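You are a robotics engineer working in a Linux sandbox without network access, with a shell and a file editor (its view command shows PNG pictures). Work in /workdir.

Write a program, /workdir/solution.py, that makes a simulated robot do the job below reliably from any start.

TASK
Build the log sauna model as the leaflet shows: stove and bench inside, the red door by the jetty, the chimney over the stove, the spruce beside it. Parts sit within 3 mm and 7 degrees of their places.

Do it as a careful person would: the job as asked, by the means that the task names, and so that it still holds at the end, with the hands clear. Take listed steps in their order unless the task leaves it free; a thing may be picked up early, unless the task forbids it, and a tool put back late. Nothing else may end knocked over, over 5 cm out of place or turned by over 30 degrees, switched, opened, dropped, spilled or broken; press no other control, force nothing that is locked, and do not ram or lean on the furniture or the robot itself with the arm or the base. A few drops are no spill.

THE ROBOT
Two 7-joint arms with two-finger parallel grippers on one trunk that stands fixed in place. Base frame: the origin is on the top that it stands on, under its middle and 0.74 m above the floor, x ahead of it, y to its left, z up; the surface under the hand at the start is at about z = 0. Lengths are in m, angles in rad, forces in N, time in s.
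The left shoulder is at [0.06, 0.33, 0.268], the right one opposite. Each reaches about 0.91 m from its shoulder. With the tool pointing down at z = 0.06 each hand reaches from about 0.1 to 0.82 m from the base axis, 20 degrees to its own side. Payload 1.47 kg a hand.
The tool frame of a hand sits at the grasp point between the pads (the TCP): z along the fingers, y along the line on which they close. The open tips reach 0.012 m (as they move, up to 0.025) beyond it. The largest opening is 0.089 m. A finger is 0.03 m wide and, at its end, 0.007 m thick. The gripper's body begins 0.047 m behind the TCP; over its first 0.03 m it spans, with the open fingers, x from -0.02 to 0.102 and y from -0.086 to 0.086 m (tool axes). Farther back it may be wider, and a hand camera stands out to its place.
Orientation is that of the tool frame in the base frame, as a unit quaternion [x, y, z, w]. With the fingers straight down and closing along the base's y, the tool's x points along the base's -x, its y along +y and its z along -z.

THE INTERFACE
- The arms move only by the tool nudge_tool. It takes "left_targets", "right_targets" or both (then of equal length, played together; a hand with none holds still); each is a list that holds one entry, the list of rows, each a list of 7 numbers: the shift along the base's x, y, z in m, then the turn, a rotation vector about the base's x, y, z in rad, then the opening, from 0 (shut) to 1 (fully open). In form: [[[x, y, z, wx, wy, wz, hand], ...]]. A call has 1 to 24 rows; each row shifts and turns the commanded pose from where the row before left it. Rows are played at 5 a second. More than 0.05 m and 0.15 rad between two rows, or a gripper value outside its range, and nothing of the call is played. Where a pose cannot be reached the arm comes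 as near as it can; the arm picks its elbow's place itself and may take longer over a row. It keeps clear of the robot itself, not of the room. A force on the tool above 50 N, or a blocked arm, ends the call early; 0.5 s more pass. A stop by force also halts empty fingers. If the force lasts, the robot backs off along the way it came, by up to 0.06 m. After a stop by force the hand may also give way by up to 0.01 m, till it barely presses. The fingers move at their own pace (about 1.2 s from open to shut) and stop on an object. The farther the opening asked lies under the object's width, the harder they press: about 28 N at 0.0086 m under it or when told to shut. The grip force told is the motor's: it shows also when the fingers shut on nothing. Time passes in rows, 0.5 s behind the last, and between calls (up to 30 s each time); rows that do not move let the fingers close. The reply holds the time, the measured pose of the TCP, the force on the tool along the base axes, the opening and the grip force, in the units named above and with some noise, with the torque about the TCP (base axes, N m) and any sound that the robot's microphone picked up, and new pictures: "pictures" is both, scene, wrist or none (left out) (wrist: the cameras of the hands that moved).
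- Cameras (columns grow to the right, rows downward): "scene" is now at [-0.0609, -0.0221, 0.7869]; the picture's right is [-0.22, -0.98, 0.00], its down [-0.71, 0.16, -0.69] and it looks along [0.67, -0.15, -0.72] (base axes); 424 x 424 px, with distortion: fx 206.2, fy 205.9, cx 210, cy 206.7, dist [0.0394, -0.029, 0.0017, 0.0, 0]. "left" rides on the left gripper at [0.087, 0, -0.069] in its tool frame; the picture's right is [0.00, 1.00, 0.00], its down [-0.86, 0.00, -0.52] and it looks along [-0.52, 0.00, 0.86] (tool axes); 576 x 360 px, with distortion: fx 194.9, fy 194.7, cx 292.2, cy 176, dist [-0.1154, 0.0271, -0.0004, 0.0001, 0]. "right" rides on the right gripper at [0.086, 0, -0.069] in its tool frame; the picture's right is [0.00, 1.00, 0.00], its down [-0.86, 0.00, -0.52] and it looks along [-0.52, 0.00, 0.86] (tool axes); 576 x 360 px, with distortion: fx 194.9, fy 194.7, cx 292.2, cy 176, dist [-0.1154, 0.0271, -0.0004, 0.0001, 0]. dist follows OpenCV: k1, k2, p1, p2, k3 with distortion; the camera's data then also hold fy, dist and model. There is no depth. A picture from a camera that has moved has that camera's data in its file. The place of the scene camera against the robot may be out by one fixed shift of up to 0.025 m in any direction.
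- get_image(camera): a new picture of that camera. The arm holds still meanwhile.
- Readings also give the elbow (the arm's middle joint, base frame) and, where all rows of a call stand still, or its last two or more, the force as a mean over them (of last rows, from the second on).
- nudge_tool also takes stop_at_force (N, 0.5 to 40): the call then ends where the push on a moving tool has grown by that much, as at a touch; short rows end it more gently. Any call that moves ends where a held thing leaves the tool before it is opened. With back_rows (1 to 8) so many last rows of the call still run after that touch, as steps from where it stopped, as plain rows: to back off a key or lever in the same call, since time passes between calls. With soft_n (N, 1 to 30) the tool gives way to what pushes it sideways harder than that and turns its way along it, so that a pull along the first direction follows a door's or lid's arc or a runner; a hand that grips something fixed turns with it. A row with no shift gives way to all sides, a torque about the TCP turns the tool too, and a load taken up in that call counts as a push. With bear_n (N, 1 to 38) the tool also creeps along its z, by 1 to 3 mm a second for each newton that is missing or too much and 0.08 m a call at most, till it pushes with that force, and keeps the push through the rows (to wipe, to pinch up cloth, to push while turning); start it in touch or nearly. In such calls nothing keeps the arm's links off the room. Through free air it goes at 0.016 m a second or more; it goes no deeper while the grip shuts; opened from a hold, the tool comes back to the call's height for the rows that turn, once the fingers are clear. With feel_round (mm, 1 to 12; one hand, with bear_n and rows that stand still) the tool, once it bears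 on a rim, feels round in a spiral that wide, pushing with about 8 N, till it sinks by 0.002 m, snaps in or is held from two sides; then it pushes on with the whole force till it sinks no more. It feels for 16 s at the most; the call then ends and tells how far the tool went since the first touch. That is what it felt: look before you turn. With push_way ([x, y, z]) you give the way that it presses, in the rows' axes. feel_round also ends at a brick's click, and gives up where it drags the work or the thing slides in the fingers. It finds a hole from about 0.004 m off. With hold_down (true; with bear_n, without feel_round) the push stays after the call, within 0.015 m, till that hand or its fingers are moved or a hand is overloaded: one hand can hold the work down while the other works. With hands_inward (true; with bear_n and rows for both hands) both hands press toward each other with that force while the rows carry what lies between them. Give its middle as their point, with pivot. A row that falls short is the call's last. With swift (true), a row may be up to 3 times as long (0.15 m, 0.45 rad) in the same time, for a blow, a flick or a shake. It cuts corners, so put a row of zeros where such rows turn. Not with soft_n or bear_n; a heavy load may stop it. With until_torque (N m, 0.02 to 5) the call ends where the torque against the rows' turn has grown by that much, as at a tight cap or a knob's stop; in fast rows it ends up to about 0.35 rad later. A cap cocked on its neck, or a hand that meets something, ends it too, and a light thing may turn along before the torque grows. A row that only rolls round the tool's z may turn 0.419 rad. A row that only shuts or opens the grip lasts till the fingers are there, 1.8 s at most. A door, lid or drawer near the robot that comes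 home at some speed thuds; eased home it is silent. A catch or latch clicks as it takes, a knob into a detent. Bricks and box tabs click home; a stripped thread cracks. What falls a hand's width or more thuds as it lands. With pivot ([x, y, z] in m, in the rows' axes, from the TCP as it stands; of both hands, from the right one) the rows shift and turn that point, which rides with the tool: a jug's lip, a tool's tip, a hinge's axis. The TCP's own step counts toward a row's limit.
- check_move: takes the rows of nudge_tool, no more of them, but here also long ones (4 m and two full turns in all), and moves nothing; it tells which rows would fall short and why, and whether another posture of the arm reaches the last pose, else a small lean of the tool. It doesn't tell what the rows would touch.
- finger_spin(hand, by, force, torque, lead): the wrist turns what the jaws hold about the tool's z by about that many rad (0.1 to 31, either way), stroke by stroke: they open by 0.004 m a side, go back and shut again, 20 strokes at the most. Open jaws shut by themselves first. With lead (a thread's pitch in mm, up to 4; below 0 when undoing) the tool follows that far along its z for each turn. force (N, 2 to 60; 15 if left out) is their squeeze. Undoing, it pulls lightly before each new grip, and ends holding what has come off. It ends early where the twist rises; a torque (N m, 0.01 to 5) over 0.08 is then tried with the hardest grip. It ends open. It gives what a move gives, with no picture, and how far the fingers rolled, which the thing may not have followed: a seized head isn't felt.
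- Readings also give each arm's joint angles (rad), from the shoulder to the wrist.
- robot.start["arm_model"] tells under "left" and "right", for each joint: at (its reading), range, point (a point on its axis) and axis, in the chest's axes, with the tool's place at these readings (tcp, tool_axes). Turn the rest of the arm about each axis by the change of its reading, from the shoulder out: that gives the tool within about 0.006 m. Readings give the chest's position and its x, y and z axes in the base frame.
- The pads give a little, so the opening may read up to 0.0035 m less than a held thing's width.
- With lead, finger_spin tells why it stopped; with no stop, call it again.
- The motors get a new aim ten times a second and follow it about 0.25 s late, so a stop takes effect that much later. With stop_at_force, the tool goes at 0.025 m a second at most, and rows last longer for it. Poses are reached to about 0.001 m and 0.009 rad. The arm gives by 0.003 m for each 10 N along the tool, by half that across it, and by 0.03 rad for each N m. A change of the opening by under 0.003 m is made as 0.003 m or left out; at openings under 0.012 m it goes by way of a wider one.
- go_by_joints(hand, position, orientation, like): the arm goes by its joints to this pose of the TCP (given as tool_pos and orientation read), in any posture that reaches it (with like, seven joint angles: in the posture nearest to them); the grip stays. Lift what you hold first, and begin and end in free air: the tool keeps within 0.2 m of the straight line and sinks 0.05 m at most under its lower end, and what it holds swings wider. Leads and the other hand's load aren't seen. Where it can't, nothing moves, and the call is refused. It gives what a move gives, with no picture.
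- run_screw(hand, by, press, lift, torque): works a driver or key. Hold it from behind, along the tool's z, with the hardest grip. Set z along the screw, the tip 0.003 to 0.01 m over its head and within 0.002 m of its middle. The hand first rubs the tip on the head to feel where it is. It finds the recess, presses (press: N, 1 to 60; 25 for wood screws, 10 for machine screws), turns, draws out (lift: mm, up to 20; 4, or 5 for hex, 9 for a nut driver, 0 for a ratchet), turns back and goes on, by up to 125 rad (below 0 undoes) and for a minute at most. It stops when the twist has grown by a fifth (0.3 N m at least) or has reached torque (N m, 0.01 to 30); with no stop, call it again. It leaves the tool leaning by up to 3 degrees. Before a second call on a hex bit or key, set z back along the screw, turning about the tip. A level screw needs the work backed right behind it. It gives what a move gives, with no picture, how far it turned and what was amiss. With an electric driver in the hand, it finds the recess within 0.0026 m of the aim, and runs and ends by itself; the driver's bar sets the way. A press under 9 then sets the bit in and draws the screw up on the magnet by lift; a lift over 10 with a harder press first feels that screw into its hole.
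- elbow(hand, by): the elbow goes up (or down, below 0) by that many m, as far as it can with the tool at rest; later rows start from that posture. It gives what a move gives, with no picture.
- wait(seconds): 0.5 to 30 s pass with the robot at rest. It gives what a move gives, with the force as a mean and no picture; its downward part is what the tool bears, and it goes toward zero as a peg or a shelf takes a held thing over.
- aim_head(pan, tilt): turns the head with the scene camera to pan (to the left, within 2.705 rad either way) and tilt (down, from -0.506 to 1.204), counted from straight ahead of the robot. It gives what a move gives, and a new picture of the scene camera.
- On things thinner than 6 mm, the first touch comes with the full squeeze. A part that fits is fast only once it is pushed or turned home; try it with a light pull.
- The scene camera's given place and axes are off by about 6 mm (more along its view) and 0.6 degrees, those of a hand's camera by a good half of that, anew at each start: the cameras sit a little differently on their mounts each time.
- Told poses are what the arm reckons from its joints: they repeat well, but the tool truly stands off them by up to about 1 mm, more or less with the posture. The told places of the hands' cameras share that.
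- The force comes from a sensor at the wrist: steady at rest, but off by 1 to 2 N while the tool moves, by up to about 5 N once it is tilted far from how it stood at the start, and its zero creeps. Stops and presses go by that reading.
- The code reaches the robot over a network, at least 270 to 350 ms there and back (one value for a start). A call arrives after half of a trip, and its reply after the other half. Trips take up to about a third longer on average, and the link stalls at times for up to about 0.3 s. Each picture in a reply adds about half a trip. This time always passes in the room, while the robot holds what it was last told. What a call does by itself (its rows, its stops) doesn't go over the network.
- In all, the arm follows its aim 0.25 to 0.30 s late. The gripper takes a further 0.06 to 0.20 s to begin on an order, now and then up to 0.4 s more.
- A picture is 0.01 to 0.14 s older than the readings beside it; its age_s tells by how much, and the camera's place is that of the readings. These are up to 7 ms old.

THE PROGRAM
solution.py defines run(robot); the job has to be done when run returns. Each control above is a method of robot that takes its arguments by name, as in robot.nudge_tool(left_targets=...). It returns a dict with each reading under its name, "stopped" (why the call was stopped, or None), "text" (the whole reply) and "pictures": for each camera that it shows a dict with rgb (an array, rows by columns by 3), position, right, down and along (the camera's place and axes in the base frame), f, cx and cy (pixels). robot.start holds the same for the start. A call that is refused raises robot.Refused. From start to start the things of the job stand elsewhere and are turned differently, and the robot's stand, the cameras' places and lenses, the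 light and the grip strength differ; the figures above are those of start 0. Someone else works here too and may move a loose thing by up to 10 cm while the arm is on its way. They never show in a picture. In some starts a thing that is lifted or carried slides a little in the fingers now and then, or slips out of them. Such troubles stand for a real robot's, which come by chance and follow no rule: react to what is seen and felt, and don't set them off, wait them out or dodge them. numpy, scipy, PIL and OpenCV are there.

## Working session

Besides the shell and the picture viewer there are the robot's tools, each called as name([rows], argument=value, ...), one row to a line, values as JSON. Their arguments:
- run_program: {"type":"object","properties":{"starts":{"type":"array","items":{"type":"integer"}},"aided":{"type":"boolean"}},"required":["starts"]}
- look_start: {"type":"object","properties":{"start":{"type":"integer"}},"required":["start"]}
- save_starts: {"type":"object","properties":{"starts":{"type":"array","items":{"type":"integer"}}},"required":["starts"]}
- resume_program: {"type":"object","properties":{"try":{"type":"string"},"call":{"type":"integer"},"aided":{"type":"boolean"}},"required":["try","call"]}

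Start 0 reads:
clock: 0.0
left_tool_pos: [0.4218, 0.1918, 0.3022]
left_orientation: [0.0, 1.0, 0.0, 0.0]
left_force: [0.0, 0.0, 0.0]
left_wrist_torque: [0.0, 0.0, 0.0]
left_opening: 0.0887
left_finger_force: 0.0
left_joint angles: [0.679, -0.325, -0.269, 2.145, -0.089, 1.311, -2.695]
left_elbow: [0.033, 0.369, 0.562]
right_tool_pos: [0.4096, -0.2147, 0.272]
right_orientation: [0.0, 1.0, 0.0, 0.0]
right_force: [0.0, 0.0, 0.0]
right_wrist_torque: [0.0, 0.0, 0.0]
right_opening: 0.0887
right_finger_force: 0.2
right_joint angles: [1.368, -0.607, -0.845, 2.257, -0.454, 1.344, -2.41]
right_elbow: [0.071, -0.4741, 0.5279]
chest position: [-0.0, -0.0, 0.2683]
chest axes: [[1.0, 0.0, 0.0], [0.0, 1.0, 0.0], [0.0, 0.0, 1.0]]
head pan, tilt: [-0.22, 0.808]
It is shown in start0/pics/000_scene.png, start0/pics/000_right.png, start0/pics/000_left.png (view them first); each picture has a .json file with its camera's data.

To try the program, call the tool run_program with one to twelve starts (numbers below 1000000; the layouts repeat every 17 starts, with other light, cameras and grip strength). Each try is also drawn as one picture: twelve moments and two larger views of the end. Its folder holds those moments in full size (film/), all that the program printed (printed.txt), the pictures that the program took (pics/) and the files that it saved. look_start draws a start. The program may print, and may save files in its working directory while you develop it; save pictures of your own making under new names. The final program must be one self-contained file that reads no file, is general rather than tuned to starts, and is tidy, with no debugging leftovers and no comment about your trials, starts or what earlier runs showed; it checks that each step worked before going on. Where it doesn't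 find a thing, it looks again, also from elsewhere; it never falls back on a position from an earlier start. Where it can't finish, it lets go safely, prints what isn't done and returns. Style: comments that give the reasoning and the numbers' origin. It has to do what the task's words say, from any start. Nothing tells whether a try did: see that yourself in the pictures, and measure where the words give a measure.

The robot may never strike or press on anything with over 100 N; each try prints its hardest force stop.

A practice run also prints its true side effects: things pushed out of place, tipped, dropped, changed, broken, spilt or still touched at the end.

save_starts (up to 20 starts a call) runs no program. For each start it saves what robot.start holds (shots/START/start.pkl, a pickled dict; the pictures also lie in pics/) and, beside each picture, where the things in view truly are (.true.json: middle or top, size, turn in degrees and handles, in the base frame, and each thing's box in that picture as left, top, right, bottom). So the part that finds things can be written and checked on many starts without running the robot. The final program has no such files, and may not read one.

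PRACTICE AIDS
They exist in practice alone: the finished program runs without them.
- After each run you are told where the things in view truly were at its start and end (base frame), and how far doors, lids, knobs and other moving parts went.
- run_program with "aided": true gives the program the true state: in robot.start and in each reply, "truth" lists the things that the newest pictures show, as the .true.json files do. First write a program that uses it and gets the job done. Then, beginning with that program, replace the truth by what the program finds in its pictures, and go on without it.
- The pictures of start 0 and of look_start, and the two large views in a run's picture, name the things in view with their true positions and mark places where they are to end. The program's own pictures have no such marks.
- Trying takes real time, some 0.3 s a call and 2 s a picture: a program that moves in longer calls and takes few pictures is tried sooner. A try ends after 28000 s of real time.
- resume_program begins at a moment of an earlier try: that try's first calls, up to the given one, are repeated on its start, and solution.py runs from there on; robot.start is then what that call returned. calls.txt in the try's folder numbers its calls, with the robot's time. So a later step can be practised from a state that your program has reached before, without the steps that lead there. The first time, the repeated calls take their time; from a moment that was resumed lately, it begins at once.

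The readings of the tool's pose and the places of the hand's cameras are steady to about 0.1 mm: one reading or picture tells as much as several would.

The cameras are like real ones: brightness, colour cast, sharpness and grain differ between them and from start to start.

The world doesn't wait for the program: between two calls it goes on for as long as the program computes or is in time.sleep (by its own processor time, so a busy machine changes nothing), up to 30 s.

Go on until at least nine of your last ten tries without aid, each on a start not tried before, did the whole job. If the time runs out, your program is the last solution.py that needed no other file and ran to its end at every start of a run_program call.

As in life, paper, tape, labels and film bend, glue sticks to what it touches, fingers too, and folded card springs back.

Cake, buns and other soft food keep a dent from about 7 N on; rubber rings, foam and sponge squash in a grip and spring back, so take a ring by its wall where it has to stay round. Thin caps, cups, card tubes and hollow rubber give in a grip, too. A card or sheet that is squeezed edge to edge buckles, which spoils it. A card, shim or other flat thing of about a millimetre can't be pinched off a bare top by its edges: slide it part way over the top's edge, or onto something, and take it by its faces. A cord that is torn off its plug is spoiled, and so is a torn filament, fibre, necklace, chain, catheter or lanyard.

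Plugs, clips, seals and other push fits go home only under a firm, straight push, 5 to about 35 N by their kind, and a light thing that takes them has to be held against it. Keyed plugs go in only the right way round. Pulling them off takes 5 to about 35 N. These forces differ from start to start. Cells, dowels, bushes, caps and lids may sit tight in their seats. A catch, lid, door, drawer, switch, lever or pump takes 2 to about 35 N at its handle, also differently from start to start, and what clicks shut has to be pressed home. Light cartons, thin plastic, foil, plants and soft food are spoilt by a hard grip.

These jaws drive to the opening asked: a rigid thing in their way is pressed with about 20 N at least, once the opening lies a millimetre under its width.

```bash
cd /workdir; ls -laR . | head -50; cat start0/pics/*.json; nproc; free -g; python3 -V
```

```text
.:
total 16
drwxr-xr-x  4 agent agent 4096 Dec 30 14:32 .
drwxr-xr-x 22 root  root  4096 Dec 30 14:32 ..
drwxr-xr-x  2 agent agent 4096 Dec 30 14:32 pics
drwxr-xr-x  3 agent agent 4096 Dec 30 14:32 start0

./pics:
total 8
drwxr-xr-x 2 agent agent 4096 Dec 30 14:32 .
drwxr-xr-x 4 agent agent 4096 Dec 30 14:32 ..

./start0:
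total 12
drwxr-xr-x 3 agent agent 4096 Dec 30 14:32 .
drwxr-xr-x 4 agent agent 4096 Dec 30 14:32 ..
drwxr-xr-x 2 agent agent 4096 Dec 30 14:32 pics

./start0/pics:
total 924
drwxr-xr-x 2 agent agent   4096 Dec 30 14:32 .
drwxr-xr-x 3 agent agent   4096 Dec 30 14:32 ..
-rw-r--r-- 1 agent agent    274 Jan  1  1970 000_left.json
-rw-r--r-- 1 agent agent 311770 Jan  1  1970 000_left.png
-rw-r--r-- 1 agent agent    275 Jan  1  1970 000_right.json
-rw-r--r-- 1 agent agent 307209 Jan  1  1970 000_right.png
-rw-r--r-- 1 agent agent    275 Jan  1  1970 000_scene.json
-rw-r--r-- 1 agent agent 294956 Jan  1  1970 000_scene.png
{"position": [0.3349, 0.1923, 0.371], "right": [-0.0019, 1.0, -0.0003], "down": [0.8558, 0.0017, 0.5173], "along": [0.5173, 0.0007, -0.8558], "f": 194.9, "cx": 292.2, "cy": 176.0, "fy": 194.7, "dist": [-0.1154, 0.0271, -0.0004, 0.0001, 0], "model": "radial", "age_s": 0.033}{"position": [0.3229, -0.216, 0.3407], "right": [-0.0011, 1.0, -0.0003], "down": [0.8563, 0.0011, 0.5165], "along": [0.5165, 0.0003, -0.8563], "f": 194.9, "cx": 292.2, "cy": 176.0, "fy": 194.7, "dist": [-0.1154, 0.0271, -0.0004, 0.0001, 0], "model": "radial", "age_s": 0.037}{"position": [-0.0609, -0.0221, 0.7869], "right": [-0.2175, -0.9761, 0.0], "down": [-0.7056, 0.1572, -0.6909], "along": [0.6744, -0.1503, -0.7229], "f": 206.2, "cx": 210.0, "cy": 206.7, "fy": 205.9, "dist": [0.0394, -0.029, 0.0017, 0.0, 0], "model": "radial", "age_s": 0.048}2
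               total        used        free      shared  buff/cache   available
Mem:               3           0           3           0           0           3
Swap:              0           0           0
Python 3.13.15
```

View /workdir/start0/pics/000_scene.png

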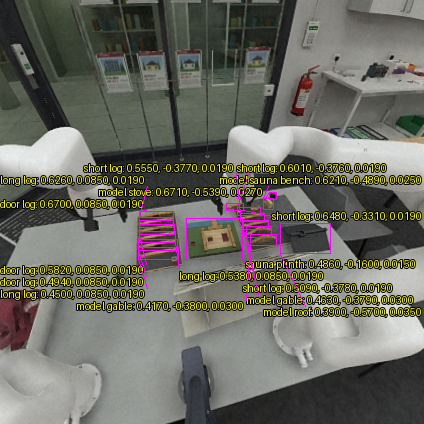

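View /workdir/start0/pics/000_right.png

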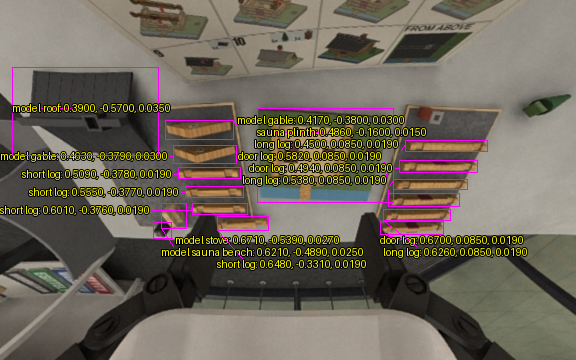

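View /workdir/start0/pics/000_left.png

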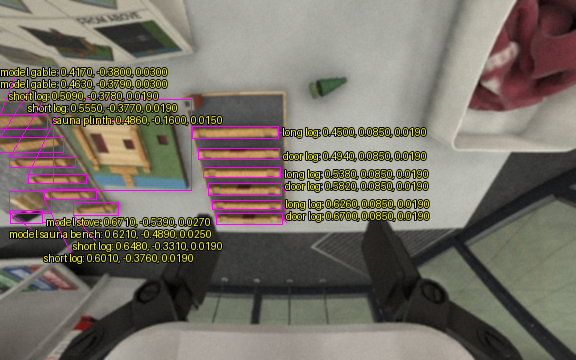

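save_starts(starts=[0,1,2,3,4,5,6,7,8,9,10,11,12,13,14,15,16])

```text
shots/0: start.pkl, pics/000_scene.true.json, pics/000_right.true.json, pics/000_left.true.json
shots/1: start.pkl, pics/000_scene.true.json, pics/000_right.true.json, pics/000_left.true.json
shots/2: start.pkl, pics/000_scene.true.json, pics/000_right.true.json, pics/000_left.true.json
shots/3: start.pkl, pics/000_scene.true.json, pics/000_right.true.json, pics/000_left.true.json
shots/4: start.pkl, pics/000_scene.true.json, pics/000_right.true.json, pics/000_left.true.json
shots/5: start.pkl, pics/000_scene.true.json, pics/000_right.true.json, pics/000_left.true.json
shots/6: start.pkl, pics/000_scene.true.json, pics/000_right.true.json, pics/000_left.true.json
shots/7: start.pkl, pics/000_scene.true.json, pics/000_right.true.json, pics/000_left.true.json
shots/8: start.pkl, pics/000_scene.true.json, pics/000_right.true.json, pics/000_left.true.json
shots/9: start.pkl, pics/000_scene.true.json, pics/000_right.true.json, pics/000_left.true.json
shots/10: start.pkl, pics/000_scene.true.json, pics/000_right.true.json, pics/000_left.true.json
shots/11: start.pkl, pics/000_scene.true.json, pics/000_right.true.json, pics/000_left.true.json
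shots/12: start.pkl, pics/000_scene.true.json, pics/000_right.true.json, pics/000_left.true.json
shots/13: start.pkl, pics/000_scene.true.json, pics/000_right.true.json, pics/000_left.true.json
shots/14: start.pkl, pics/000_scene.true.json, pics/000_right.true.json, pics/000_left.true.json
shots/15: start.pkl, pics/000_scene.true.json, pics/000_right.true.json, pics/000_left.true.json
shots/16: start.pkl, pics/000_scene.true.json, pics/000_right.true.json, pics/000_left.true.json
```

```bash
cd /workdir; ls -la shots/0 shots/0/pics; python3 -c "
import json
d=json.load(open('shots/0/pics/000_scene.true.json'))
print(type(d))
for k in (d if isinstance(d,list) else d.items()): print(k)
"; python3 -c "
import pickle
d=pickle.load(open('shots/0/start.pkl','rb'))
for k,v in d.items():
    if k=='pictures':
        for c,p in v.items(): print(c,{a:(b if a!='rgb' else b.shape) for a,b in p.items()})
    else: print(k,v)
"; pip list 2>/dev/null
```

```text
shots/0:
total 1760
drwxr-xr-x  3 agent agent    4096 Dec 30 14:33 .
drwxr-xr-x 19 agent agent    4096 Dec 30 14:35 ..
drwxr-xr-x  2 agent agent    4096 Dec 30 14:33 pics
-rw-r--r--  1 agent agent 1788557 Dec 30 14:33 start.pkl

shots/0/pics:
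total 900
drwxr-xr-x 2 agent agent   4096 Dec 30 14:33 .
drwxr-xr-x 3 agent agent   4096 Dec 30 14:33 ..
-rw-r--r-- 1 agent agent    274 Jan  1  1970 000_left.json
-rw-r--r-- 1 agent agent 299384 Jan  1  1970 000_left.png
-rw-r--r-- 1 agent agent   2688 Jan  1  1970 000_left.true.json
-rw-r--r-- 1 agent agent    275 Jan  1  1970 000_right.json
-rw-r--r-- 1 agent agent 295205 Jan  1  1970 000_right.png
-rw-r--r-- 1 agent agent   2733 Jan  1  1970 000_right.true.json
-rw-r--r-- 1 agent agent    275 Jan  1  1970 000_scene.json
-rw-r--r-- 1 agent agent 284583 Jan  1  1970 000_scene.png
-rw-r--r-- 1 agent agent   2735 Jan  1  1970 000_scene.true.json
<class 'dict'>
('time_s', 0.0)
('things', [{'name': 'sauna plinth', 'centre': [0.486, -0.16, 0.015], 'size': [0.23, 0.18, 0.031], 'yaw': 87.0, 'tilt': 0, 'foot_top_z': [0.0, 0.031], 'box': [186, 218, 242, 259]}, {'name': 'model stove', 'centre': [0.671, -0.539, 0.027], 'size': [0.022, 0.022, 0.035], 'yaw': -178.0, 'tilt': 0, 'foot_top_z': [0.009, 0.044], 'box': [269, 192, 276, 199]}, {'name': 'model sauna bench', 'centre': [0.621, -0.489, 0.025], 'size': [0.026, 0.044, 0.032], 'yaw': 103.0, 'tilt': 0, 'foot_top_z': [0.009, 0.041], 'box': [263, 198, 273, 209]}, {'name': 'door log', 'centre': [0.67, 0.085, 0.019], 'size': [0.16, 0.016, 0.02], 'yaw': 90.0, 'tilt': 0, 'foot_top_z': [0.009, 0.029], 'box': [139, 211, 173, 220]}, {'name': 'long log', 'centre': [0.626, 0.085, 0.019], 'size': [0.16, 0.014, 0.02], 'yaw': 90.0, 'tilt': 0, 'foot_top_z': [0.009, 0.029], 'box': [139, 217, 173, 227]}, {'name': 'short log', 'centre': [0.648, -0.331, 0.019], 'size': [0.12, 0.014, 0.02], 'yaw': -83.0, 'tilt': 0, 'foot_top_z': [0.009, 0.029], 'box': [226, 203, 243, 210]}, {'name': 'short log', 'centre': [0.601, -0.376, 0.019], 'size': [0.12, 0.014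, 0.02], 'yaw': 91.0, 'tilt': 0, 'foot_top_z': [0.009, 0.029], 'box': [237, 207, 260, 215]}, {'name': 'door log', 'centre': [0.582, 0.085, 0.019], 'size': [0.16, 0.016, 0.02], 'yaw': 90.0, 'tilt': 0, 'foot_top_z': [0.009, 0.029], 'box': [139, 224, 174, 234]}, {'name': 'long log', 'centre': [0.538, 0.085, 0.019], 'size': [0.16, 0.014, 0.02], 'yaw': 90.0, 'tilt': 0, 'foot_top_z': [0.009, 0.029], 'box': [139, 231, 175, 242]}, {'name': 'short log', 'centre': [0.555, -0.377, 0.019], 'size': [0.12, 0.014, 0.02], 'yaw': 91.0, 'tilt': 0, 'foot_top_z': [0.009, 0.029], 'box': [240, 213, 264, 221]}, {'name': 'short log', 'centre': [0.509, -0.378, 0.019], 'size': [0.12, 0.014, 0.02], 'yaw': 91.0, 'tilt': 0, 'foot_top_z': [0.009, 0.029], 'box': [243, 220, 268, 229]}, {'name': 'door log', 'centre': [0.494, 0.085, 0.019], 'size': [0.16, 0.016, 0.02], 'yaw': 90.0, 'tilt': 0, 'foot_top_z': [0.009, 0.029], 'box': [138, 239, 177, 250]}, {'name': 'long log', 'centre': [0.45, 0.085, 0.019], 'size': [0.16, 0.014, 0.02], 'yaw': 90.0, 'tilt': 0, 'foot_top_z': [0.009, 0.029], 'box': [138, 247, 178, 259]}, {'name': 'model gable', 'centre': [0.463, -0.379, 0.03], 'size': [0.12, 0.014, 0.043], 'yaw': 91.0, 'tilt': 0, 'foot_top_z': [0.009, 0.052], 'box': [246, 226, 271, 237]}, {'name': 'model gable', 'centre': [0.417, -0.38, 0.03], 'size': [0.12, 0.014, 0.043], 'yaw': 91.0, 'tilt': 0, 'foot_top_z': [0.009, 0.052], 'box': [250, 234, 276, 245]}, {'name': 'model roof', 'centre': [0.39, -0.57, 0.035], 'size': [0.17, 0.148, 0.06], 'yaw': 88.0, 'tilt': 4, 'foot_top_z': [0.0, 0.069], 'box': [280, 223, 330, 253]}])
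stopped None
text clock: 0.0
left_tool_pos: [0.4218, 0.1918, 0.3022]
left_orientation: [0.0, 1.0, 0.0, 0.0]
left_force: [0.0, 0.0, 0.0]
left_wrist_torque: [0.0, 0.0, 0.0]
left_opening: 0.0887
left_finger_force: 0.0
left_joint angles: [0.679, -0.325, -0.269, 2.145, -0.089, 1.311, -2.695]
left_elbow: [0.033, 0.369, 0.562]
right_tool_pos: [0.4096, -0.2147, 0.272]
right_orientation: [0.0, 1.0, 0.0, 0.0]
right_force: [0.0, 0.0, 0.0]
right_wrist_torque: [0.0, 0.0, 0.0]
right_opening: 0.0887
right_finger_force: 0.2
right_joint angles: [1.368, -0.607, -0.845, 2.257, -0.454, 1.344, -2.41]
right_elbow: [0.071, -0.4741, 0.5279]
chest position: [-0.0, -0.0, 0.2683]
chest axes: [[1.0, 0.0, 0.0], [0.0, 1.0, 0.0], [0.0, 0.0, 1.0]]
head pan, tilt: [-0.22, 0.808]
clock 0.0
left_tool_pos [0.4218, 0.1918, 0.3022]
left_orientation [0.0, 1.0, 0.0, 0.0]
left_force [0.0, 0.0, 0.0]
left_wrist_torque [0.0, 0.0, 0.0]
left_opening 0.0887
left_finger_force 0.0
left_joint angles [0.679, -0.325, -0.269, 2.145, -0.089, 1.311, -2.695]
left_elbow [0.033, 0.369, 0.562]
right_tool_pos [0.4096, -0.2147, 0.272]
right_orientation [0.0, 1.0, 0.0, 0.0]
right_force [0.0, 0.0, 0.0]
right_wrist_torque [0.0, 0.0, 0.0]
right_opening 0.0887
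right_finger_force 0.2
right_joint angles [1.368, -0.607, -0.845, 2.257, -0.454, 1.344, -2.41]
right_elbow [0.071, -0.4741, 0.5279]
chest position [-0.0, -0.0, 0.2683]
chest axes [[1.0, 0.0, 0.0], [0.0, 1.0, 0.0], [0.0, 0.0, 1.0]]
head pan, tilt [-0.22, 0.808]
scene {'position': array([-0.0609, -0.0221,  0.7869]), 'right': array([-0.2175, -0.9761,  0.    ]), 'down': array([-0.7056,  0.1572, -0.6909]), 'along': array([ 0.6744, -0.1503, -0.7229]), 'f': 206.2, 'cx': 210.0, 'cy': 206.7, 'fy': 205.9, 'dist': array([ 0.0394, -0.029 ,  0.0017,  0.    ,  0.    ]), 'model': 'radial', 'age_s': 0.048, 'rgb': (424, 424, 3)}
right {'position': array([ 0.3229, -0.216 ,  0.3407]), 'right': array([-1.1e-03,  1.0e+00, -3.0e-04]), 'down': array([0.8563, 0.0011, 0.5165]), 'along': array([ 5.165e-01,  3.000e-04, -8.563e-01]), 'f': 194.9, 'cx': 292.2, 'cy': 176.0, 'fy': 194.7, 'dist': array([-1.154e-01,  2.710e-02, -4.000e-04,  1.000e-04,  0.000e+00]), 'model': 'radial', 'age_s': 0.037, 'rgb': (360, 576, 3)}
left {'position': array([0.3349, 0.1923, 0.371 ]), 'right': array([-1.9e-03,  1.0e+00, -3.0e-04]), 'down': array([0.8558, 0.0017, 0.5173]), 'along': array([ 5.173e-01,  7.000e-04, -8.558e-01]), 'f': 194.9, 'cx': 292.2, 'cy': 176.0, 'fy': 194.7, 'dist': array([-1.154e-01,  2.710e-02, -4.000e-04,  1.000e-04,  0.000e+00]), 'model': 'radial', 'age_s': 0.033, 'rgb': (360, 576, 3)}
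arm_model {'left': {'at': [0.67806, -0.32463, -0.26896, 2.14449, -0.08831, 1.31109, -2.69549], 'range': [[-3.05433, 3.05433], [-2.02458, 2.05949], [-3.05433, 3.05433], [-0.05236, 3.15905], [-3.05433, 3.05433], [-1.65806, 3.10669], [-3.05433, 3.05433]], 'point': [[0.06, 0.33, 0.0], [0.06, 0.33, 0.0], [-0.0128, 0.3886, 0.2777], [0.0333, 0.3694, 0.2939], [0.3529, 0.2244, 0.2808], [0.3529, 0.2244, 0.2808], [0.4216, 0.1917, 0.1839]], 'axis': [[0.0, 0.0, -1.0], [0.6273, 0.7787, 0.0], [0.2484, -0.2001, -0.9477], [0.4088, 0.9087, -0.0847], [-0.8724, 0.4163, 0.256], [0.4308, 0.9025, 0.0005], [-0.0008, -0.0001, 1.0]], 'slides': [False, False, False, False, False, False, False], 'tcp': [0.4217, 0.1917, 0.0341], 'tool_axes': [[-1.0, -0.0008, -0.0008], [-0.0008, 1.0, 0.0001], [0.0008, 0.0001, -1.0]]}, 'right': {'at': [1.36869, -0.60807, -0.84509, 2.25601, -0.45396, 1.34303, -2.4096], 'range': [[-3.05433, 3.05433], [-2.02458, 2.05949], [-3.05433, 3.05433], [-0.05236, 3.15905], [-3.05433, 3.05433], [-1.65806, 3.10669], [-3.05433, 3.05433]], 'point': [[0.06, -0.33, 0.0], [0.06, -0.33, 0.0], [0.0264, -0.494, 0.2405], [0.0706, -0.4739, 0.2604], [0.3532, -0.2656, 0.2509], [0.3532, -0.2656, 0.2509], [0.4097, -0.2148, 0.1539]], 'axis': [[0.0, 0.0, 1.0], [-0.9797, 0.2007, 0.0], [-0.1146, -0.5597, 0.8207], [-0.527, 0.7346, 0.4274], [0.7246, 0.6511, -0.2259], [-0.6684, 0.7438, 0.0001], [-0.0002, 0.0001, -1.0]], 'slides': [False, False, False, False, False, False, False], 'tcp': [0.4097, -0.2148, 0.0041], 'tool_axes': [[-1.0, -0.0001, 0.0002], [-0.0001, 1.0, 0.0001], [-0.0002, 0.0001, -1.0]]}}
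```

```bash
cd /workdir; mkdir -p v; python3 -c "
import cv2,numpy as np
for c in ['right','left','scene']:
    im=cv2.imread(f'shots/0/pics/000_{c}.png')
    cv2.imwrite(f'v/s0_{c}.png',cv2.resize(im,None,fx=3,fy=3,interpolation=cv2.INTER_CUBIC))
ims=[cv2.resize(cv2.imread(f'shots/{i}/pics/000_scene.png')[130:370,32:392],None,fx=1.3,fy=1.3,interpolation=cv2.INTER_CUBIC) for i in range(17)]
ims+= [ims[0]*0]*3
cv2.imwrite('v/all.png',np.vstack([np.hstack(ims[i*4:i*4+4]) for i in range(5)]))
"; python3 -c "import numpy,scipy,cv2,PIL;print(numpy.__version__,scipy.__version__,cv2.__version__)"; python3 -c "import matplotlib" ; which gcc g++ cc
```

```text
2.3.5 1.16.1 4.12.0Traceback (most recent call last):
  File "<string>", line 1, in <module>
    import matplotlib
ModuleNotFoundError: No module named 'matplotlib'
which: no gcc in (/usr/local/sbin:/usr/local/bin:/usr/sbin:/usr/bin:/sbin:/bin)
which: no g++ in (/usr/local/sbin:/usr/local/bin:/usr/sbin:/usr/bin:/sbin:/bin)
which: no cc in (/usr/local/sbin:/usr/local/bin:/usr/sbin:/usr/bin:/sbin:/bin)
```

View /workdir/v/s0_right.png

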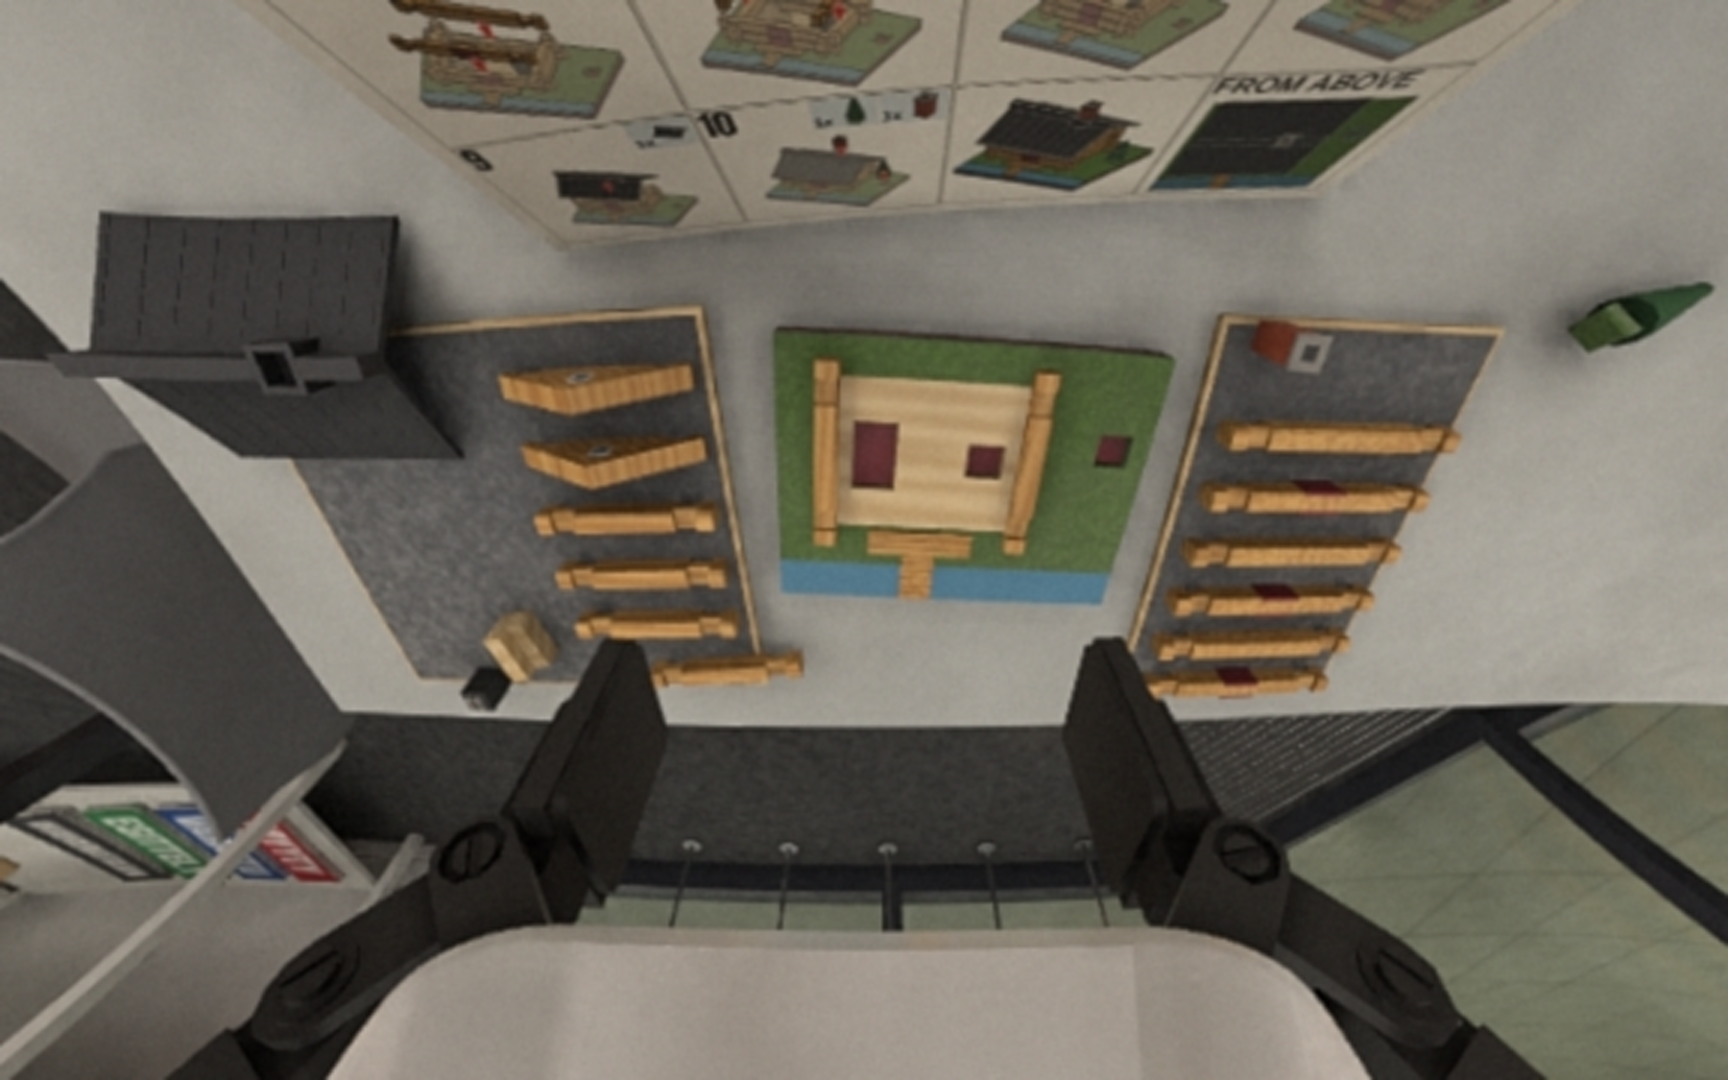

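View /workdir/v/all.png

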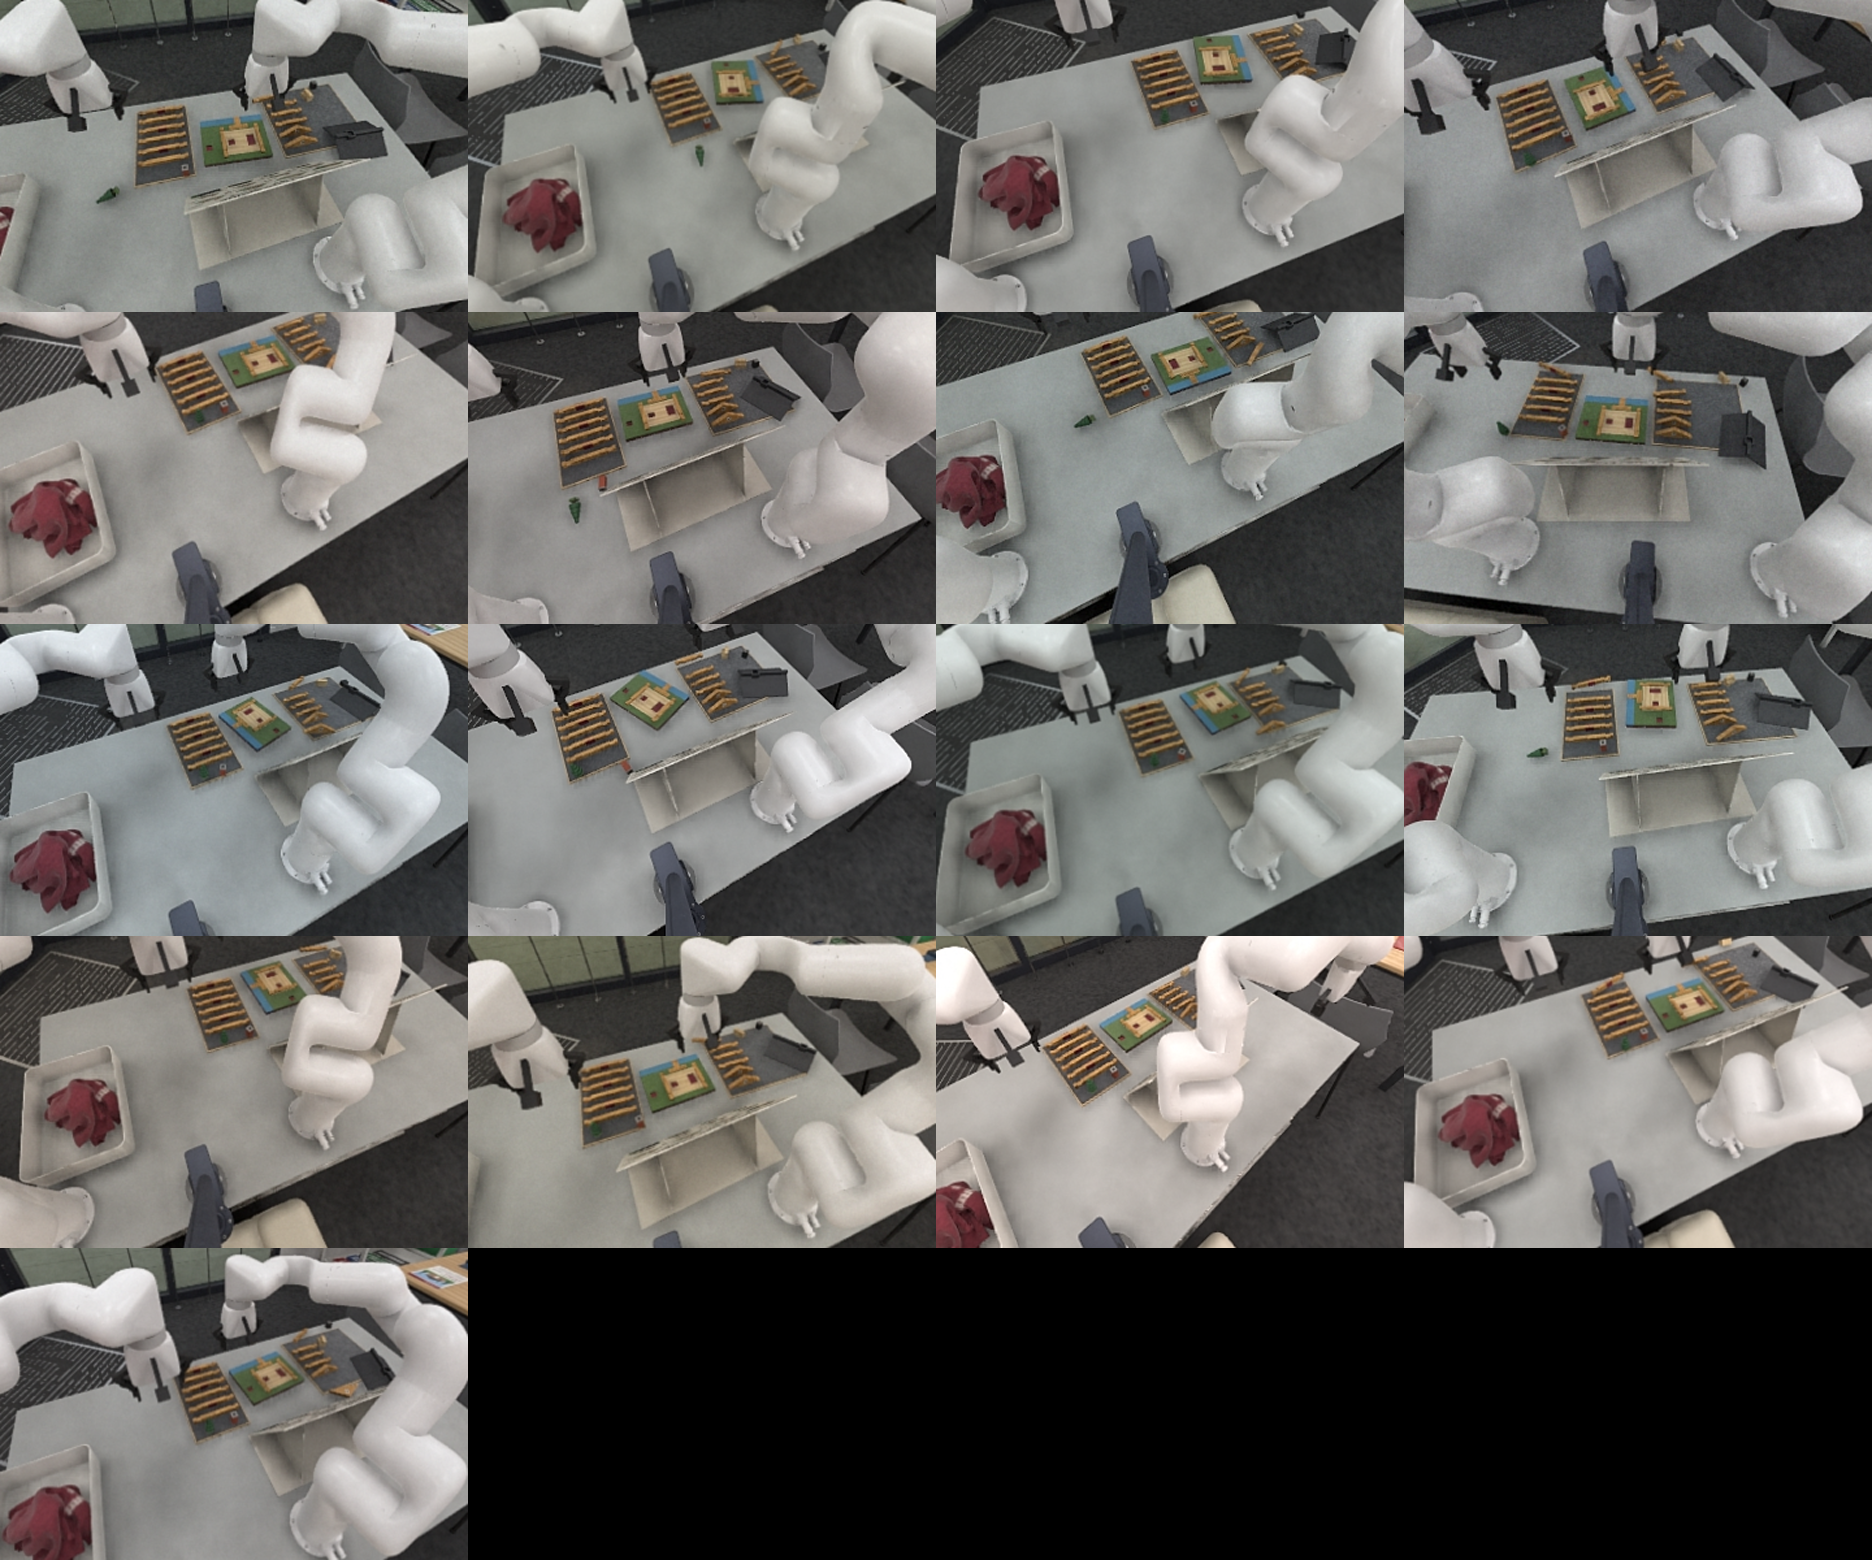

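```bash
cd /workdir; cat > tr.py <<'E'
import json,pickle
def truth(i):
    out=[]
    for c in ['scene','right','left']:
        d=json.load(open(f'shots/{i}/pics/000_{c}.true.json'))
        for t in d['things']:
            if not any(t['name']==o['name'] and t['centre']==o['centre'] for o in out): out.append(t)
    return out
if __name__=='__main__':
    for i in range(17):
        d=pickle.load(open(f'shots/{i}/start.pkl','rb'))
        print('---',i,d['left_tool_pos'],d['right_tool_pos'])
        for t in sorted(truth(i),key=lambda t:(t['name'],t['centre'][0])):
            ex={k:v for k,v in t.items() if k not in('name','centre','size','yaw','tilt','foot_top_z','box')}
            print(' ',t['name'].replace('model ',''),*t['centre'],'y',int(t['yaw']),('t %d'%t['tilt'] if t['tilt'] else ''),*( t['foot_top_z'] if (t['tilt'] or t['foot_top_z'][0]<.005) else []),ex or '', end=';')
        print()
E
python3 tr.py
```

```text
--- 0 [0.4218, 0.1918, 0.3022] [0.4096, -0.2147, 0.272]
  door log 0.494 0.085 0.019 y 90  ;  door log 0.582 0.085 0.019 y 90  ;  door log 0.67 0.085 0.019 y 90  ;  long log 0.45 0.085 0.019 y 90  ;  long log 0.538 0.085 0.019 y 90  ;  long log 0.626 0.085 0.019 y 90  ;  gable 0.417 -0.38 0.03 y 91  ;  gable 0.463 -0.379 0.03 y 91  ;  roof 0.39 -0.57 0.035 y 88 t 4 0.0 0.069 ;  sauna bench 0.621 -0.489 0.025 y 103  ;  stove 0.671 -0.539 0.027 y -178  ;  sauna plinth 0.486 -0.16 0.015 y 87  0.0 0.031 ;  short log 0.509 -0.378 0.019 y 91  ;  short log 0.555 -0.377 0.019 y 91  ;  short log 0.601 -0.376 0.019 y 91  ;  short log 0.648 -0.331 0.019 y -83  ;
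--- 1 [0.4607, -0.0447, 0.2243] [0.2225, -0.8201, 0.224]
  door log 0.494 -0.215 0.019 y 90  ;  door log 0.582 -0.215 0.019 y 90  ;  door log 0.67 -0.215 0.019 y 90  ;  long log 0.45 -0.215 0.019 y 90  ;  long log 0.538 -0.215 0.019 y 90  ;  long log 0.626 -0.215 0.019 y 90  ;  gable 0.423 -0.676 0.03 y 90  ;  gable 0.469 -0.676 0.03 y 90  ;  roof 0.475 -0.924 0.035 y 166 t 4 0.0 0.069 ;  sauna bench 0.696 -0.84 0.022 y 65 t 15 -0.001 0.044 ;  stove 0.604 -0.909 0.027 y -91  ;  sauna plinth 0.568 -0.457 0.015 y -19  0.0 0.031 ;  short log 0.515 -0.676 0.019 y 90  ;  short log 0.561 -0.676 0.019 y 90  ;  short log 0.607 -0.676 0.019 y 90  ;  short log 0.678 -0.718 0.019 y -53  ;
--- 2 [0.4622, -0.0149, 0.3301] [0.2228, -0.8195, 0.2165]
  door log 0.494 -0.215 0.019 y 90  ;  door log 0.582 -0.215 0.019 y 90  ;  door log 0.67 -0.215 0.019 y 90  ;  long log 0.45 -0.215 0.019 y 90  ;  long log 0.538 -0.215 0.019 y 90  ;  long log 0.626 -0.215 0.019 y 90  ;  gable 0.423 -0.676 0.03 y 90  ;  gable 0.469 -0.676 0.03 y 90  ;  roof 0.47 -0.867 0.039 y -41  ;  sauna bench 0.622 -0.782 0.025 y 100  ;  stove 0.722 -0.874 0.011 y 13 t 90 0.0 0.022 ;  sauna plinth 0.589 -0.444 0.015 y -15  0.0 0.031 ;  short log 0.515 -0.676 0.019 y 90  ;  short log 0.561 -0.676 0.019 y 90  ;  short log 0.607 -0.676 0.019 y 90  ;  short log 0.653 -0.676 0.019 y 90  ;
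--- 3 [0.3577, 0.1592, 0.3291] [0.3403, -0.1951, 0.3406]
  door log 0.481 0.075 0.019 y 94  ;  door log 0.569 0.082 0.019 y 94  ;  door log 0.657 0.088 0.019 y 94  ;  long log 0.437 0.072 0.019 y 94  ;  long log 0.525 0.078 0.019 y 94  ;  long log 0.613 0.085 0.019 y 94  ;  gable 0.426 -0.378 0.03 y 91  ;  gable 0.472 -0.378 0.03 y 91  ;  roof 0.432 -0.61 0.035 y -175 t 4 0.0 0.069 ;  sauna bench 0.644 -0.525 0.025 y 91  ;  stove 0.73 -0.578 0.011 y -168 t 90 0.0 0.022 ;  sauna plinth 0.536 -0.151 0.015 y 3  0.0 0.031 ;  short log 0.518 -0.377 0.019 y 91  ;  short log 0.564 -0.377 0.019 y 91  ;  short log 0.61 -0.377 0.019 y 91  ;  short log 0.675 -0.434 0.019 y 109  ;
--- 4 [0.3908, -0.0311, 0.2936] [0.6652, -0.3302, 0.2161]
  door log 0.494 -0.215 0.019 y 90  ;  door log 0.582 -0.215 0.019 y 90  ;  door log 0.67 -0.215 0.019 y 90  ;  long log 0.45 -0.215 0.019 y 90  ;  long log 0.538 -0.215 0.019 y 90  ;  long log 0.626 -0.215 0.019 y 90  ;  chimney 0.405 -0.26 0.03 y 90  ;  gable 0.409 -0.693 0.03 y -63  ;  gable 0.469 -0.676 0.03 y 90  ;  roof 0.42 -0.897 0.035 y 138 t 4 0.0 0.069 ;  sauna bench 0.619 -0.793 0.025 y 165  ;  sauna plinth 0.549 -0.461 0.015 y 85  0.0 0.031 ;  short log 0.515 -0.676 0.019 y 90  ;  short log 0.561 -0.676 0.019 y 90  ;  short log 0.607 -0.676 0.019 y 90  ;  short log 0.653 -0.676 0.019 y 90  ;
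--- 5 [0.4479, 0.2632, 0.3045] [0.4434, -0.1318, 0.2707]
  door log 0.484 0.135 0.019 y 92  ;  door log 0.572 0.138 0.019 y 92  ;  door log 0.66 0.142 0.019 y 92  ;  long log 0.44 0.133 0.019 y 92  ;  long log 0.528 0.137 0.019 y 92  ;  long log 0.616 0.14 0.019 y 92  ;  gable 0.423 -0.326 0.03 y 90  ;  gable 0.469 -0.326 0.03 y 90  ;  roof 0.467 -0.52 0.039 y 28  ;  sauna bench 0.661 -0.489 0.025 y 160  ;  stove 0.64 -0.545 0.027 y 90  ;  sauna plinth 0.55 -0.098 0.015 y 89  0.0 0.031 ;  short log 0.515 -0.326 0.019 y 90  ;  short log 0.561 -0.326 0.019 y 90  ;  short log 0.607 -0.326 0.019 y 90  ;  short log 0.651 -0.376 0.019 y 79  ;
--- 6 [0.4622, -0.0214, 0.3239] [0.2216, -0.6965, 0.2165]
  door log 0.492 -0.124 0.019 y 93  ;  door log 0.58 -0.12 0.019 y 93  ;  door log 0.668 -0.116 0.019 y 93  ;  long log 0.448 -0.126 0.019 y 93  ;  long log 0.536 -0.122 0.019 y 93  ;  long log 0.624 -0.118 0.019 y 93  ;  gable 0.406 -0.598 0.03 y -56  ;  gable 0.469 -0.576 0.03 y 90  ;  roof 0.448 -0.782 0.037 y 93 t 1 0.006 0.069 ;  sauna bench 0.606 -0.781 0.025 y 87  ;  stove 0.668 -0.813 0.027 y -113  ;  sauna plinth 0.46 -0.363 0.015 y -91  0.0 0.031 ;  short log 0.515 -0.576 0.019 y 90  ;  short log 0.561 -0.576 0.019 y 90  ;  short log 0.607 -0.576 0.019 y 90  ;  short log 0.663 -0.541 0.019 y 84  ;
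--- 7 [0.4258, 0.4789, 0.2465] [0.4588, 0.0591, 0.2751]
  door log 0.486 0.373 0.019 y 89  ;  door log 0.574 0.372 0.019 y 89  ;  door log 0.683 0.4 0.018 y -115 t 13 -0.001 0.037 ;  long log 0.442 0.374 0.019 y 89  ;  long log 0.53 0.373 0.019 y 89  ;  long log 0.618 0.372 0.019 y 89  ;  gable 0.423 -0.076 0.03 y 90  ;  gable 0.469 -0.076 0.03 y 90  ;  roof 0.43 -0.307 0.035 y 170 t 4 0.0 0.069 ;  sauna bench 0.701 -0.27 0.021 y -70 t 13 0.0 0.042 ;  stove 0.688 -0.344 0.018 y -41  0.0 0.035 ;  sauna plinth 0.47 0.131 0.015 y 90  0.0 0.031 ;  short log 0.515 -0.076 0.019 y 90  ;  short log 0.561 -0.076 0.019 y 90  ;  short log 0.602 -0.059 0.019 y -79  ;  short log 0.696 -0.023 0.016 y -127 t 10 0.0 0.033 ;
--- 8 [0.5023, -0.0347, 0.249] [0.5501, -0.3308, 0.2487]
  door log 0.494 -0.215 0.019 y 90  ;  door log 0.582 -0.215 0.019 y 90  ;  door log 0.67 -0.215 0.019 y 90  ;  long log 0.45 -0.215 0.019 y 90  ;  long log 0.538 -0.215 0.019 y 90  ;  long log 0.626 -0.215 0.019 y 90  ;  gable 0.41 -0.649 0.03 y -112  ;  gable 0.469 -0.676 0.03 y 90  ;  roof 0.477 -0.901 0.035 y 11 t 4 0.0 0.069 ;  sauna bench 0.645 -0.841 0.025 y -25  ;  stove 0.609 -0.948 0.011 y 85 t 90 0.0 0.022 ;  sauna plinth 0.558 -0.445 0.015 y -166  0.0 0.031 ;  short log 0.515 -0.676 0.019 y 90  ;  short log 0.561 -0.676 0.019 y 90  ;  short log 0.607 -0.676 0.019 y 90  ;  short log 0.695 -0.741 0.016 y -63 t 12 0.0 0.033 ;
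--- 9 [0.3741, 0.1184, 0.3201] [0.434, -0.3308, 0.3196]
  door log 0.494 0.085 0.019 y 90  ;  door log 0.582 0.085 0.019 y 90  ;  door log 0.67 0.085 0.019 y 90  ;  long log 0.45 0.085 0.019 y 90  ;  long log 0.538 0.085 0.019 y 90  ;  long log 0.626 0.085 0.019 y 90  ;  gable 0.423 -0.376 0.03 y 90  ;  gable 0.469 -0.376 0.03 y 90  ;  roof 0.457 -0.57 0.039 y 66  ;  sauna bench 0.658 -0.52 0.025 y 58  ;  stove 0.613 -0.591 0.027 y -52  ;  sauna plinth 0.579 -0.156 0.015 y 27  0.0 0.031 ;  short log 0.515 -0.376 0.019 y 90  ;  short log 0.561 -0.376 0.019 y 90  ;  short log 0.607 -0.376 0.019 y 90  ;  short log 0.71 -0.379 0.007 y -92 t 90 0.0 0.014 ;
--- 10 [0.461, -0.0347, 0.2563] [0.5498, -0.33, 0.2562]
  door log 0.494 -0.215 0.019 y 90  ;  door log 0.582 -0.215 0.019 y 90  ;  door log 0.67 -0.215 0.019 y 90  ;  long log 0.45 -0.215 0.019 y 90  ;  long log 0.538 -0.215 0.019 y 90  ;  long log 0.626 -0.215 0.019 y 90  ;  gable 0.395 -0.622 0.03 y 91  ;  gable 0.469 -0.676 0.03 y 90  ;  roof 0.492 -0.896 0.039 y -122  ;  sauna bench 0.666 -0.847 0.025 y 2  ;  stove 0.703 -0.903 0.011 y 29 t 90 0.0 0.022 ;  sauna plinth 0.575 -0.485 0.015 y -172  0.0 0.031 ;  short log 0.515 -0.676 0.019 y 90  ;  short log 0.561 -0.676 0.019 y 90  ;  short log 0.607 -0.676 0.019 y 90  ;  short log 0.68 -0.676 0.019 y 124  ;
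--- 11 [0.3489, 0.1776, 0.3363] [0.4092, -0.2161, 0.3033]
  door log 0.494 0.085 0.019 y 90  ;  door log 0.582 0.085 0.019 y 90  ;  door log 0.73 0.078 0.01 y 103 t 180 0.0 0.02 ;  long log 0.45 0.085 0.019 y 90  ;  long log 0.538 0.085 0.019 y 90  ;  long log 0.626 0.085 0.019 y 90  ;  gable 0.419 -0.401 0.03 y -70  ;  gable 0.469 -0.376 0.03 y 90  ;  roof 0.502 -0.613 0.039 y -109  ;  sauna bench 0.666 -0.476 0.025 y -148  ;  stove 0.673 -0.565 0.027 y -24  ;  sauna plinth 0.594 -0.145 0.015 y 172  0.0 0.031 ;  short log 0.515 -0.376 0.019 y 90  ;  short log 0.561 -0.376 0.019 y 90  ;  short log 0.607 -0.376 0.019 y 90  ;  short log 0.653 -0.376 0.019 y 90  ;
--- 12 [0.3872, -0.0571, 0.3402] [0.6652, -0.3303, 0.2159]
  door log 0.481 -0.22 0.019 y 88  ;  door log 0.569 -0.223 0.019 y 88  ;  door log 0.657 -0.226 0.019 y 88  ;  long log 0.437 -0.218 0.019 y 88  ;  long log 0.525 -0.221 0.019 y 88  ;  long log 0.613 -0.225 0.019 y 88  ;  gable 0.36 -0.6 0.007 y -104 t 90 0.0 0.014 ;  gable 0.469 -0.676 0.03 y 90  ;  roof 0.458 -0.889 0.039 y -149 t 4 0.0 0.077 ;  sauna bench 0.628 -0.782 0.025 y -54  ;  stove 0.714 -0.899 0.011 y -75 t 90 0.0 0.022 ;  sauna plinth 0.564 -0.458 0.015 y -178  0.0 0.031 ;  short log 0.515 -0.676 0.019 y 90  ;  short log 0.561 -0.676 0.019 y 90  ;  short log 0.607 -0.676 0.019 y 90  ;  short log 0.71 -0.728 0.007 y -104 t 90 0.0 0.014 ;
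--- 13 [0.3599, 0.1542, 0.3228] [0.4182, -0.1996, 0.2837]
  door log 0.494 0.085 0.019 y 90  ;  door log 0.582 0.085 0.019 y 90  ;  door log 0.67 0.085 0.019 y 90  ;  long log 0.45 0.085 0.019 y 90  ;  long log 0.538 0.085 0.019 y 90  ;  long log 0.626 0.085 0.019 y 90  ;  gable 0.423 -0.376 0.03 y 90  ;  gable 0.469 -0.376 0.03 y 90  ;  roof 0.495 -0.621 0.039 y -140 t 5 0.0 0.078 ;  sauna bench 0.66 -0.473 0.025 y -61  ;  stove 0.671 -0.574 0.027 y 20  ;  sauna plinth 0.515 -0.149 0.015 y 93  0.0 0.031 ;  short log 0.515 -0.376 0.019 y 90  ;  short log 0.561 -0.376 0.019 y 90  ;  short log 0.607 -0.376 0.019 y 90  ;  short log 0.668 -0.325 0.019 y -112  ;
--- 14 [0.4602, -0.0494, 0.2477] [0.0701, -0.846, 0.216]
  door log 0.494 -0.215 0.019 y 90  ;  door log 0.582 -0.215 0.019 y 90  ;  door log 0.67 -0.215 0.019 y 90  ;  long log 0.45 -0.215 0.019 y 90  ;  long log 0.538 -0.215 0.019 y 90  ;  long log 0.626 -0.215 0.019 y 90  ;  chimney 0.405 -0.26 0.03 y 90  ;  gable 0.421 -0.704 0.03 y -101  ;  gable 0.469 -0.676 0.03 y 90  ;  roof 0.491 -0.876 0.039 y 92  ;  sauna bench 0.681 -0.835 0.025 y 18  ;  sauna plinth 0.56 -0.459 0.015 y 92  0.0 0.031 ;  short log 0.515 -0.676 0.019 y 90  ;  short log 0.561 -0.676 0.019 y 90  ;  short log 0.607 -0.676 0.019 y 90  ;  short log 0.653 -0.676 0.019 y 90  ;
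--- 15 [0.4901, -0.0104, 0.2823] [0.4341, -0.3299, 0.2824]
  door log 0.494 -0.215 0.019 y 90  ;  door log 0.582 -0.215 0.019 y 90  ;  door log 0.69 -0.237 0.018 y -67 t 14 -0.001 0.037 ;  long log 0.45 -0.215 0.019 y 90  ;  long log 0.538 -0.215 0.019 y 90  ;  long log 0.626 -0.215 0.019 y 90  ;  gable 0.423 -0.676 0.03 y 90  ;  gable 0.469 -0.676 0.03 y 90  ;  roof 0.404 -0.868 0.037 y 33 t 5 0.0 0.075 ;  sauna bench 0.728 -0.802 0.012 y 173 t 133 -0.009 0.032 ;  stove 0.602 -0.866 0.027 y -151  ;  sauna plinth 0.484 -0.459 0.015 y 90  0.0 0.031 ;  short log 0.515 -0.676 0.019 y 90  ;  short log 0.561 -0.676 0.019 y 90  ;  short log 0.607 -0.676 0.019 y 90  ;  short log 0.665 -0.611 0.019 y 89  ;
--- 16 [0.3864, -0.0583, 0.2973] [0.5497, -0.3303, 0.2164]
  door log 0.494 -0.215 0.019 y 90  ;  door log 0.582 -0.215 0.019 y 90  ;  door log 0.67 -0.215 0.019 y 90  ;  long log 0.45 -0.215 0.019 y 90  ;  long log 0.538 -0.215 0.019 y 90  ;  long log 0.626 -0.215 0.019 y 90  ;  gable 0.36 -0.689 0.009 y 85 t 96 -0.004 0.023 ;  gable 0.469 -0.676 0.03 y 90  ;  roof 0.391 -0.868 0.035 y 160 t 4 0.0 0.069 ;  sauna bench 0.617 -0.771 0.025 y 67  ;  stove 0.71 -0.886 0.018 y 175  0.0 0.035 ;  sauna plinth 0.54 -0.454 0.015 y 96  0.0 0.031 ;  short log 0.515 -0.676 0.019 y 90  ;  short log 0.561 -0.676 0.019 y 90  ;  short log 0.607 -0.676 0.019 y 90  ;  short log 0.695 -0.716 0.016 y -61 t 11 0.0 0.033 ;
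```

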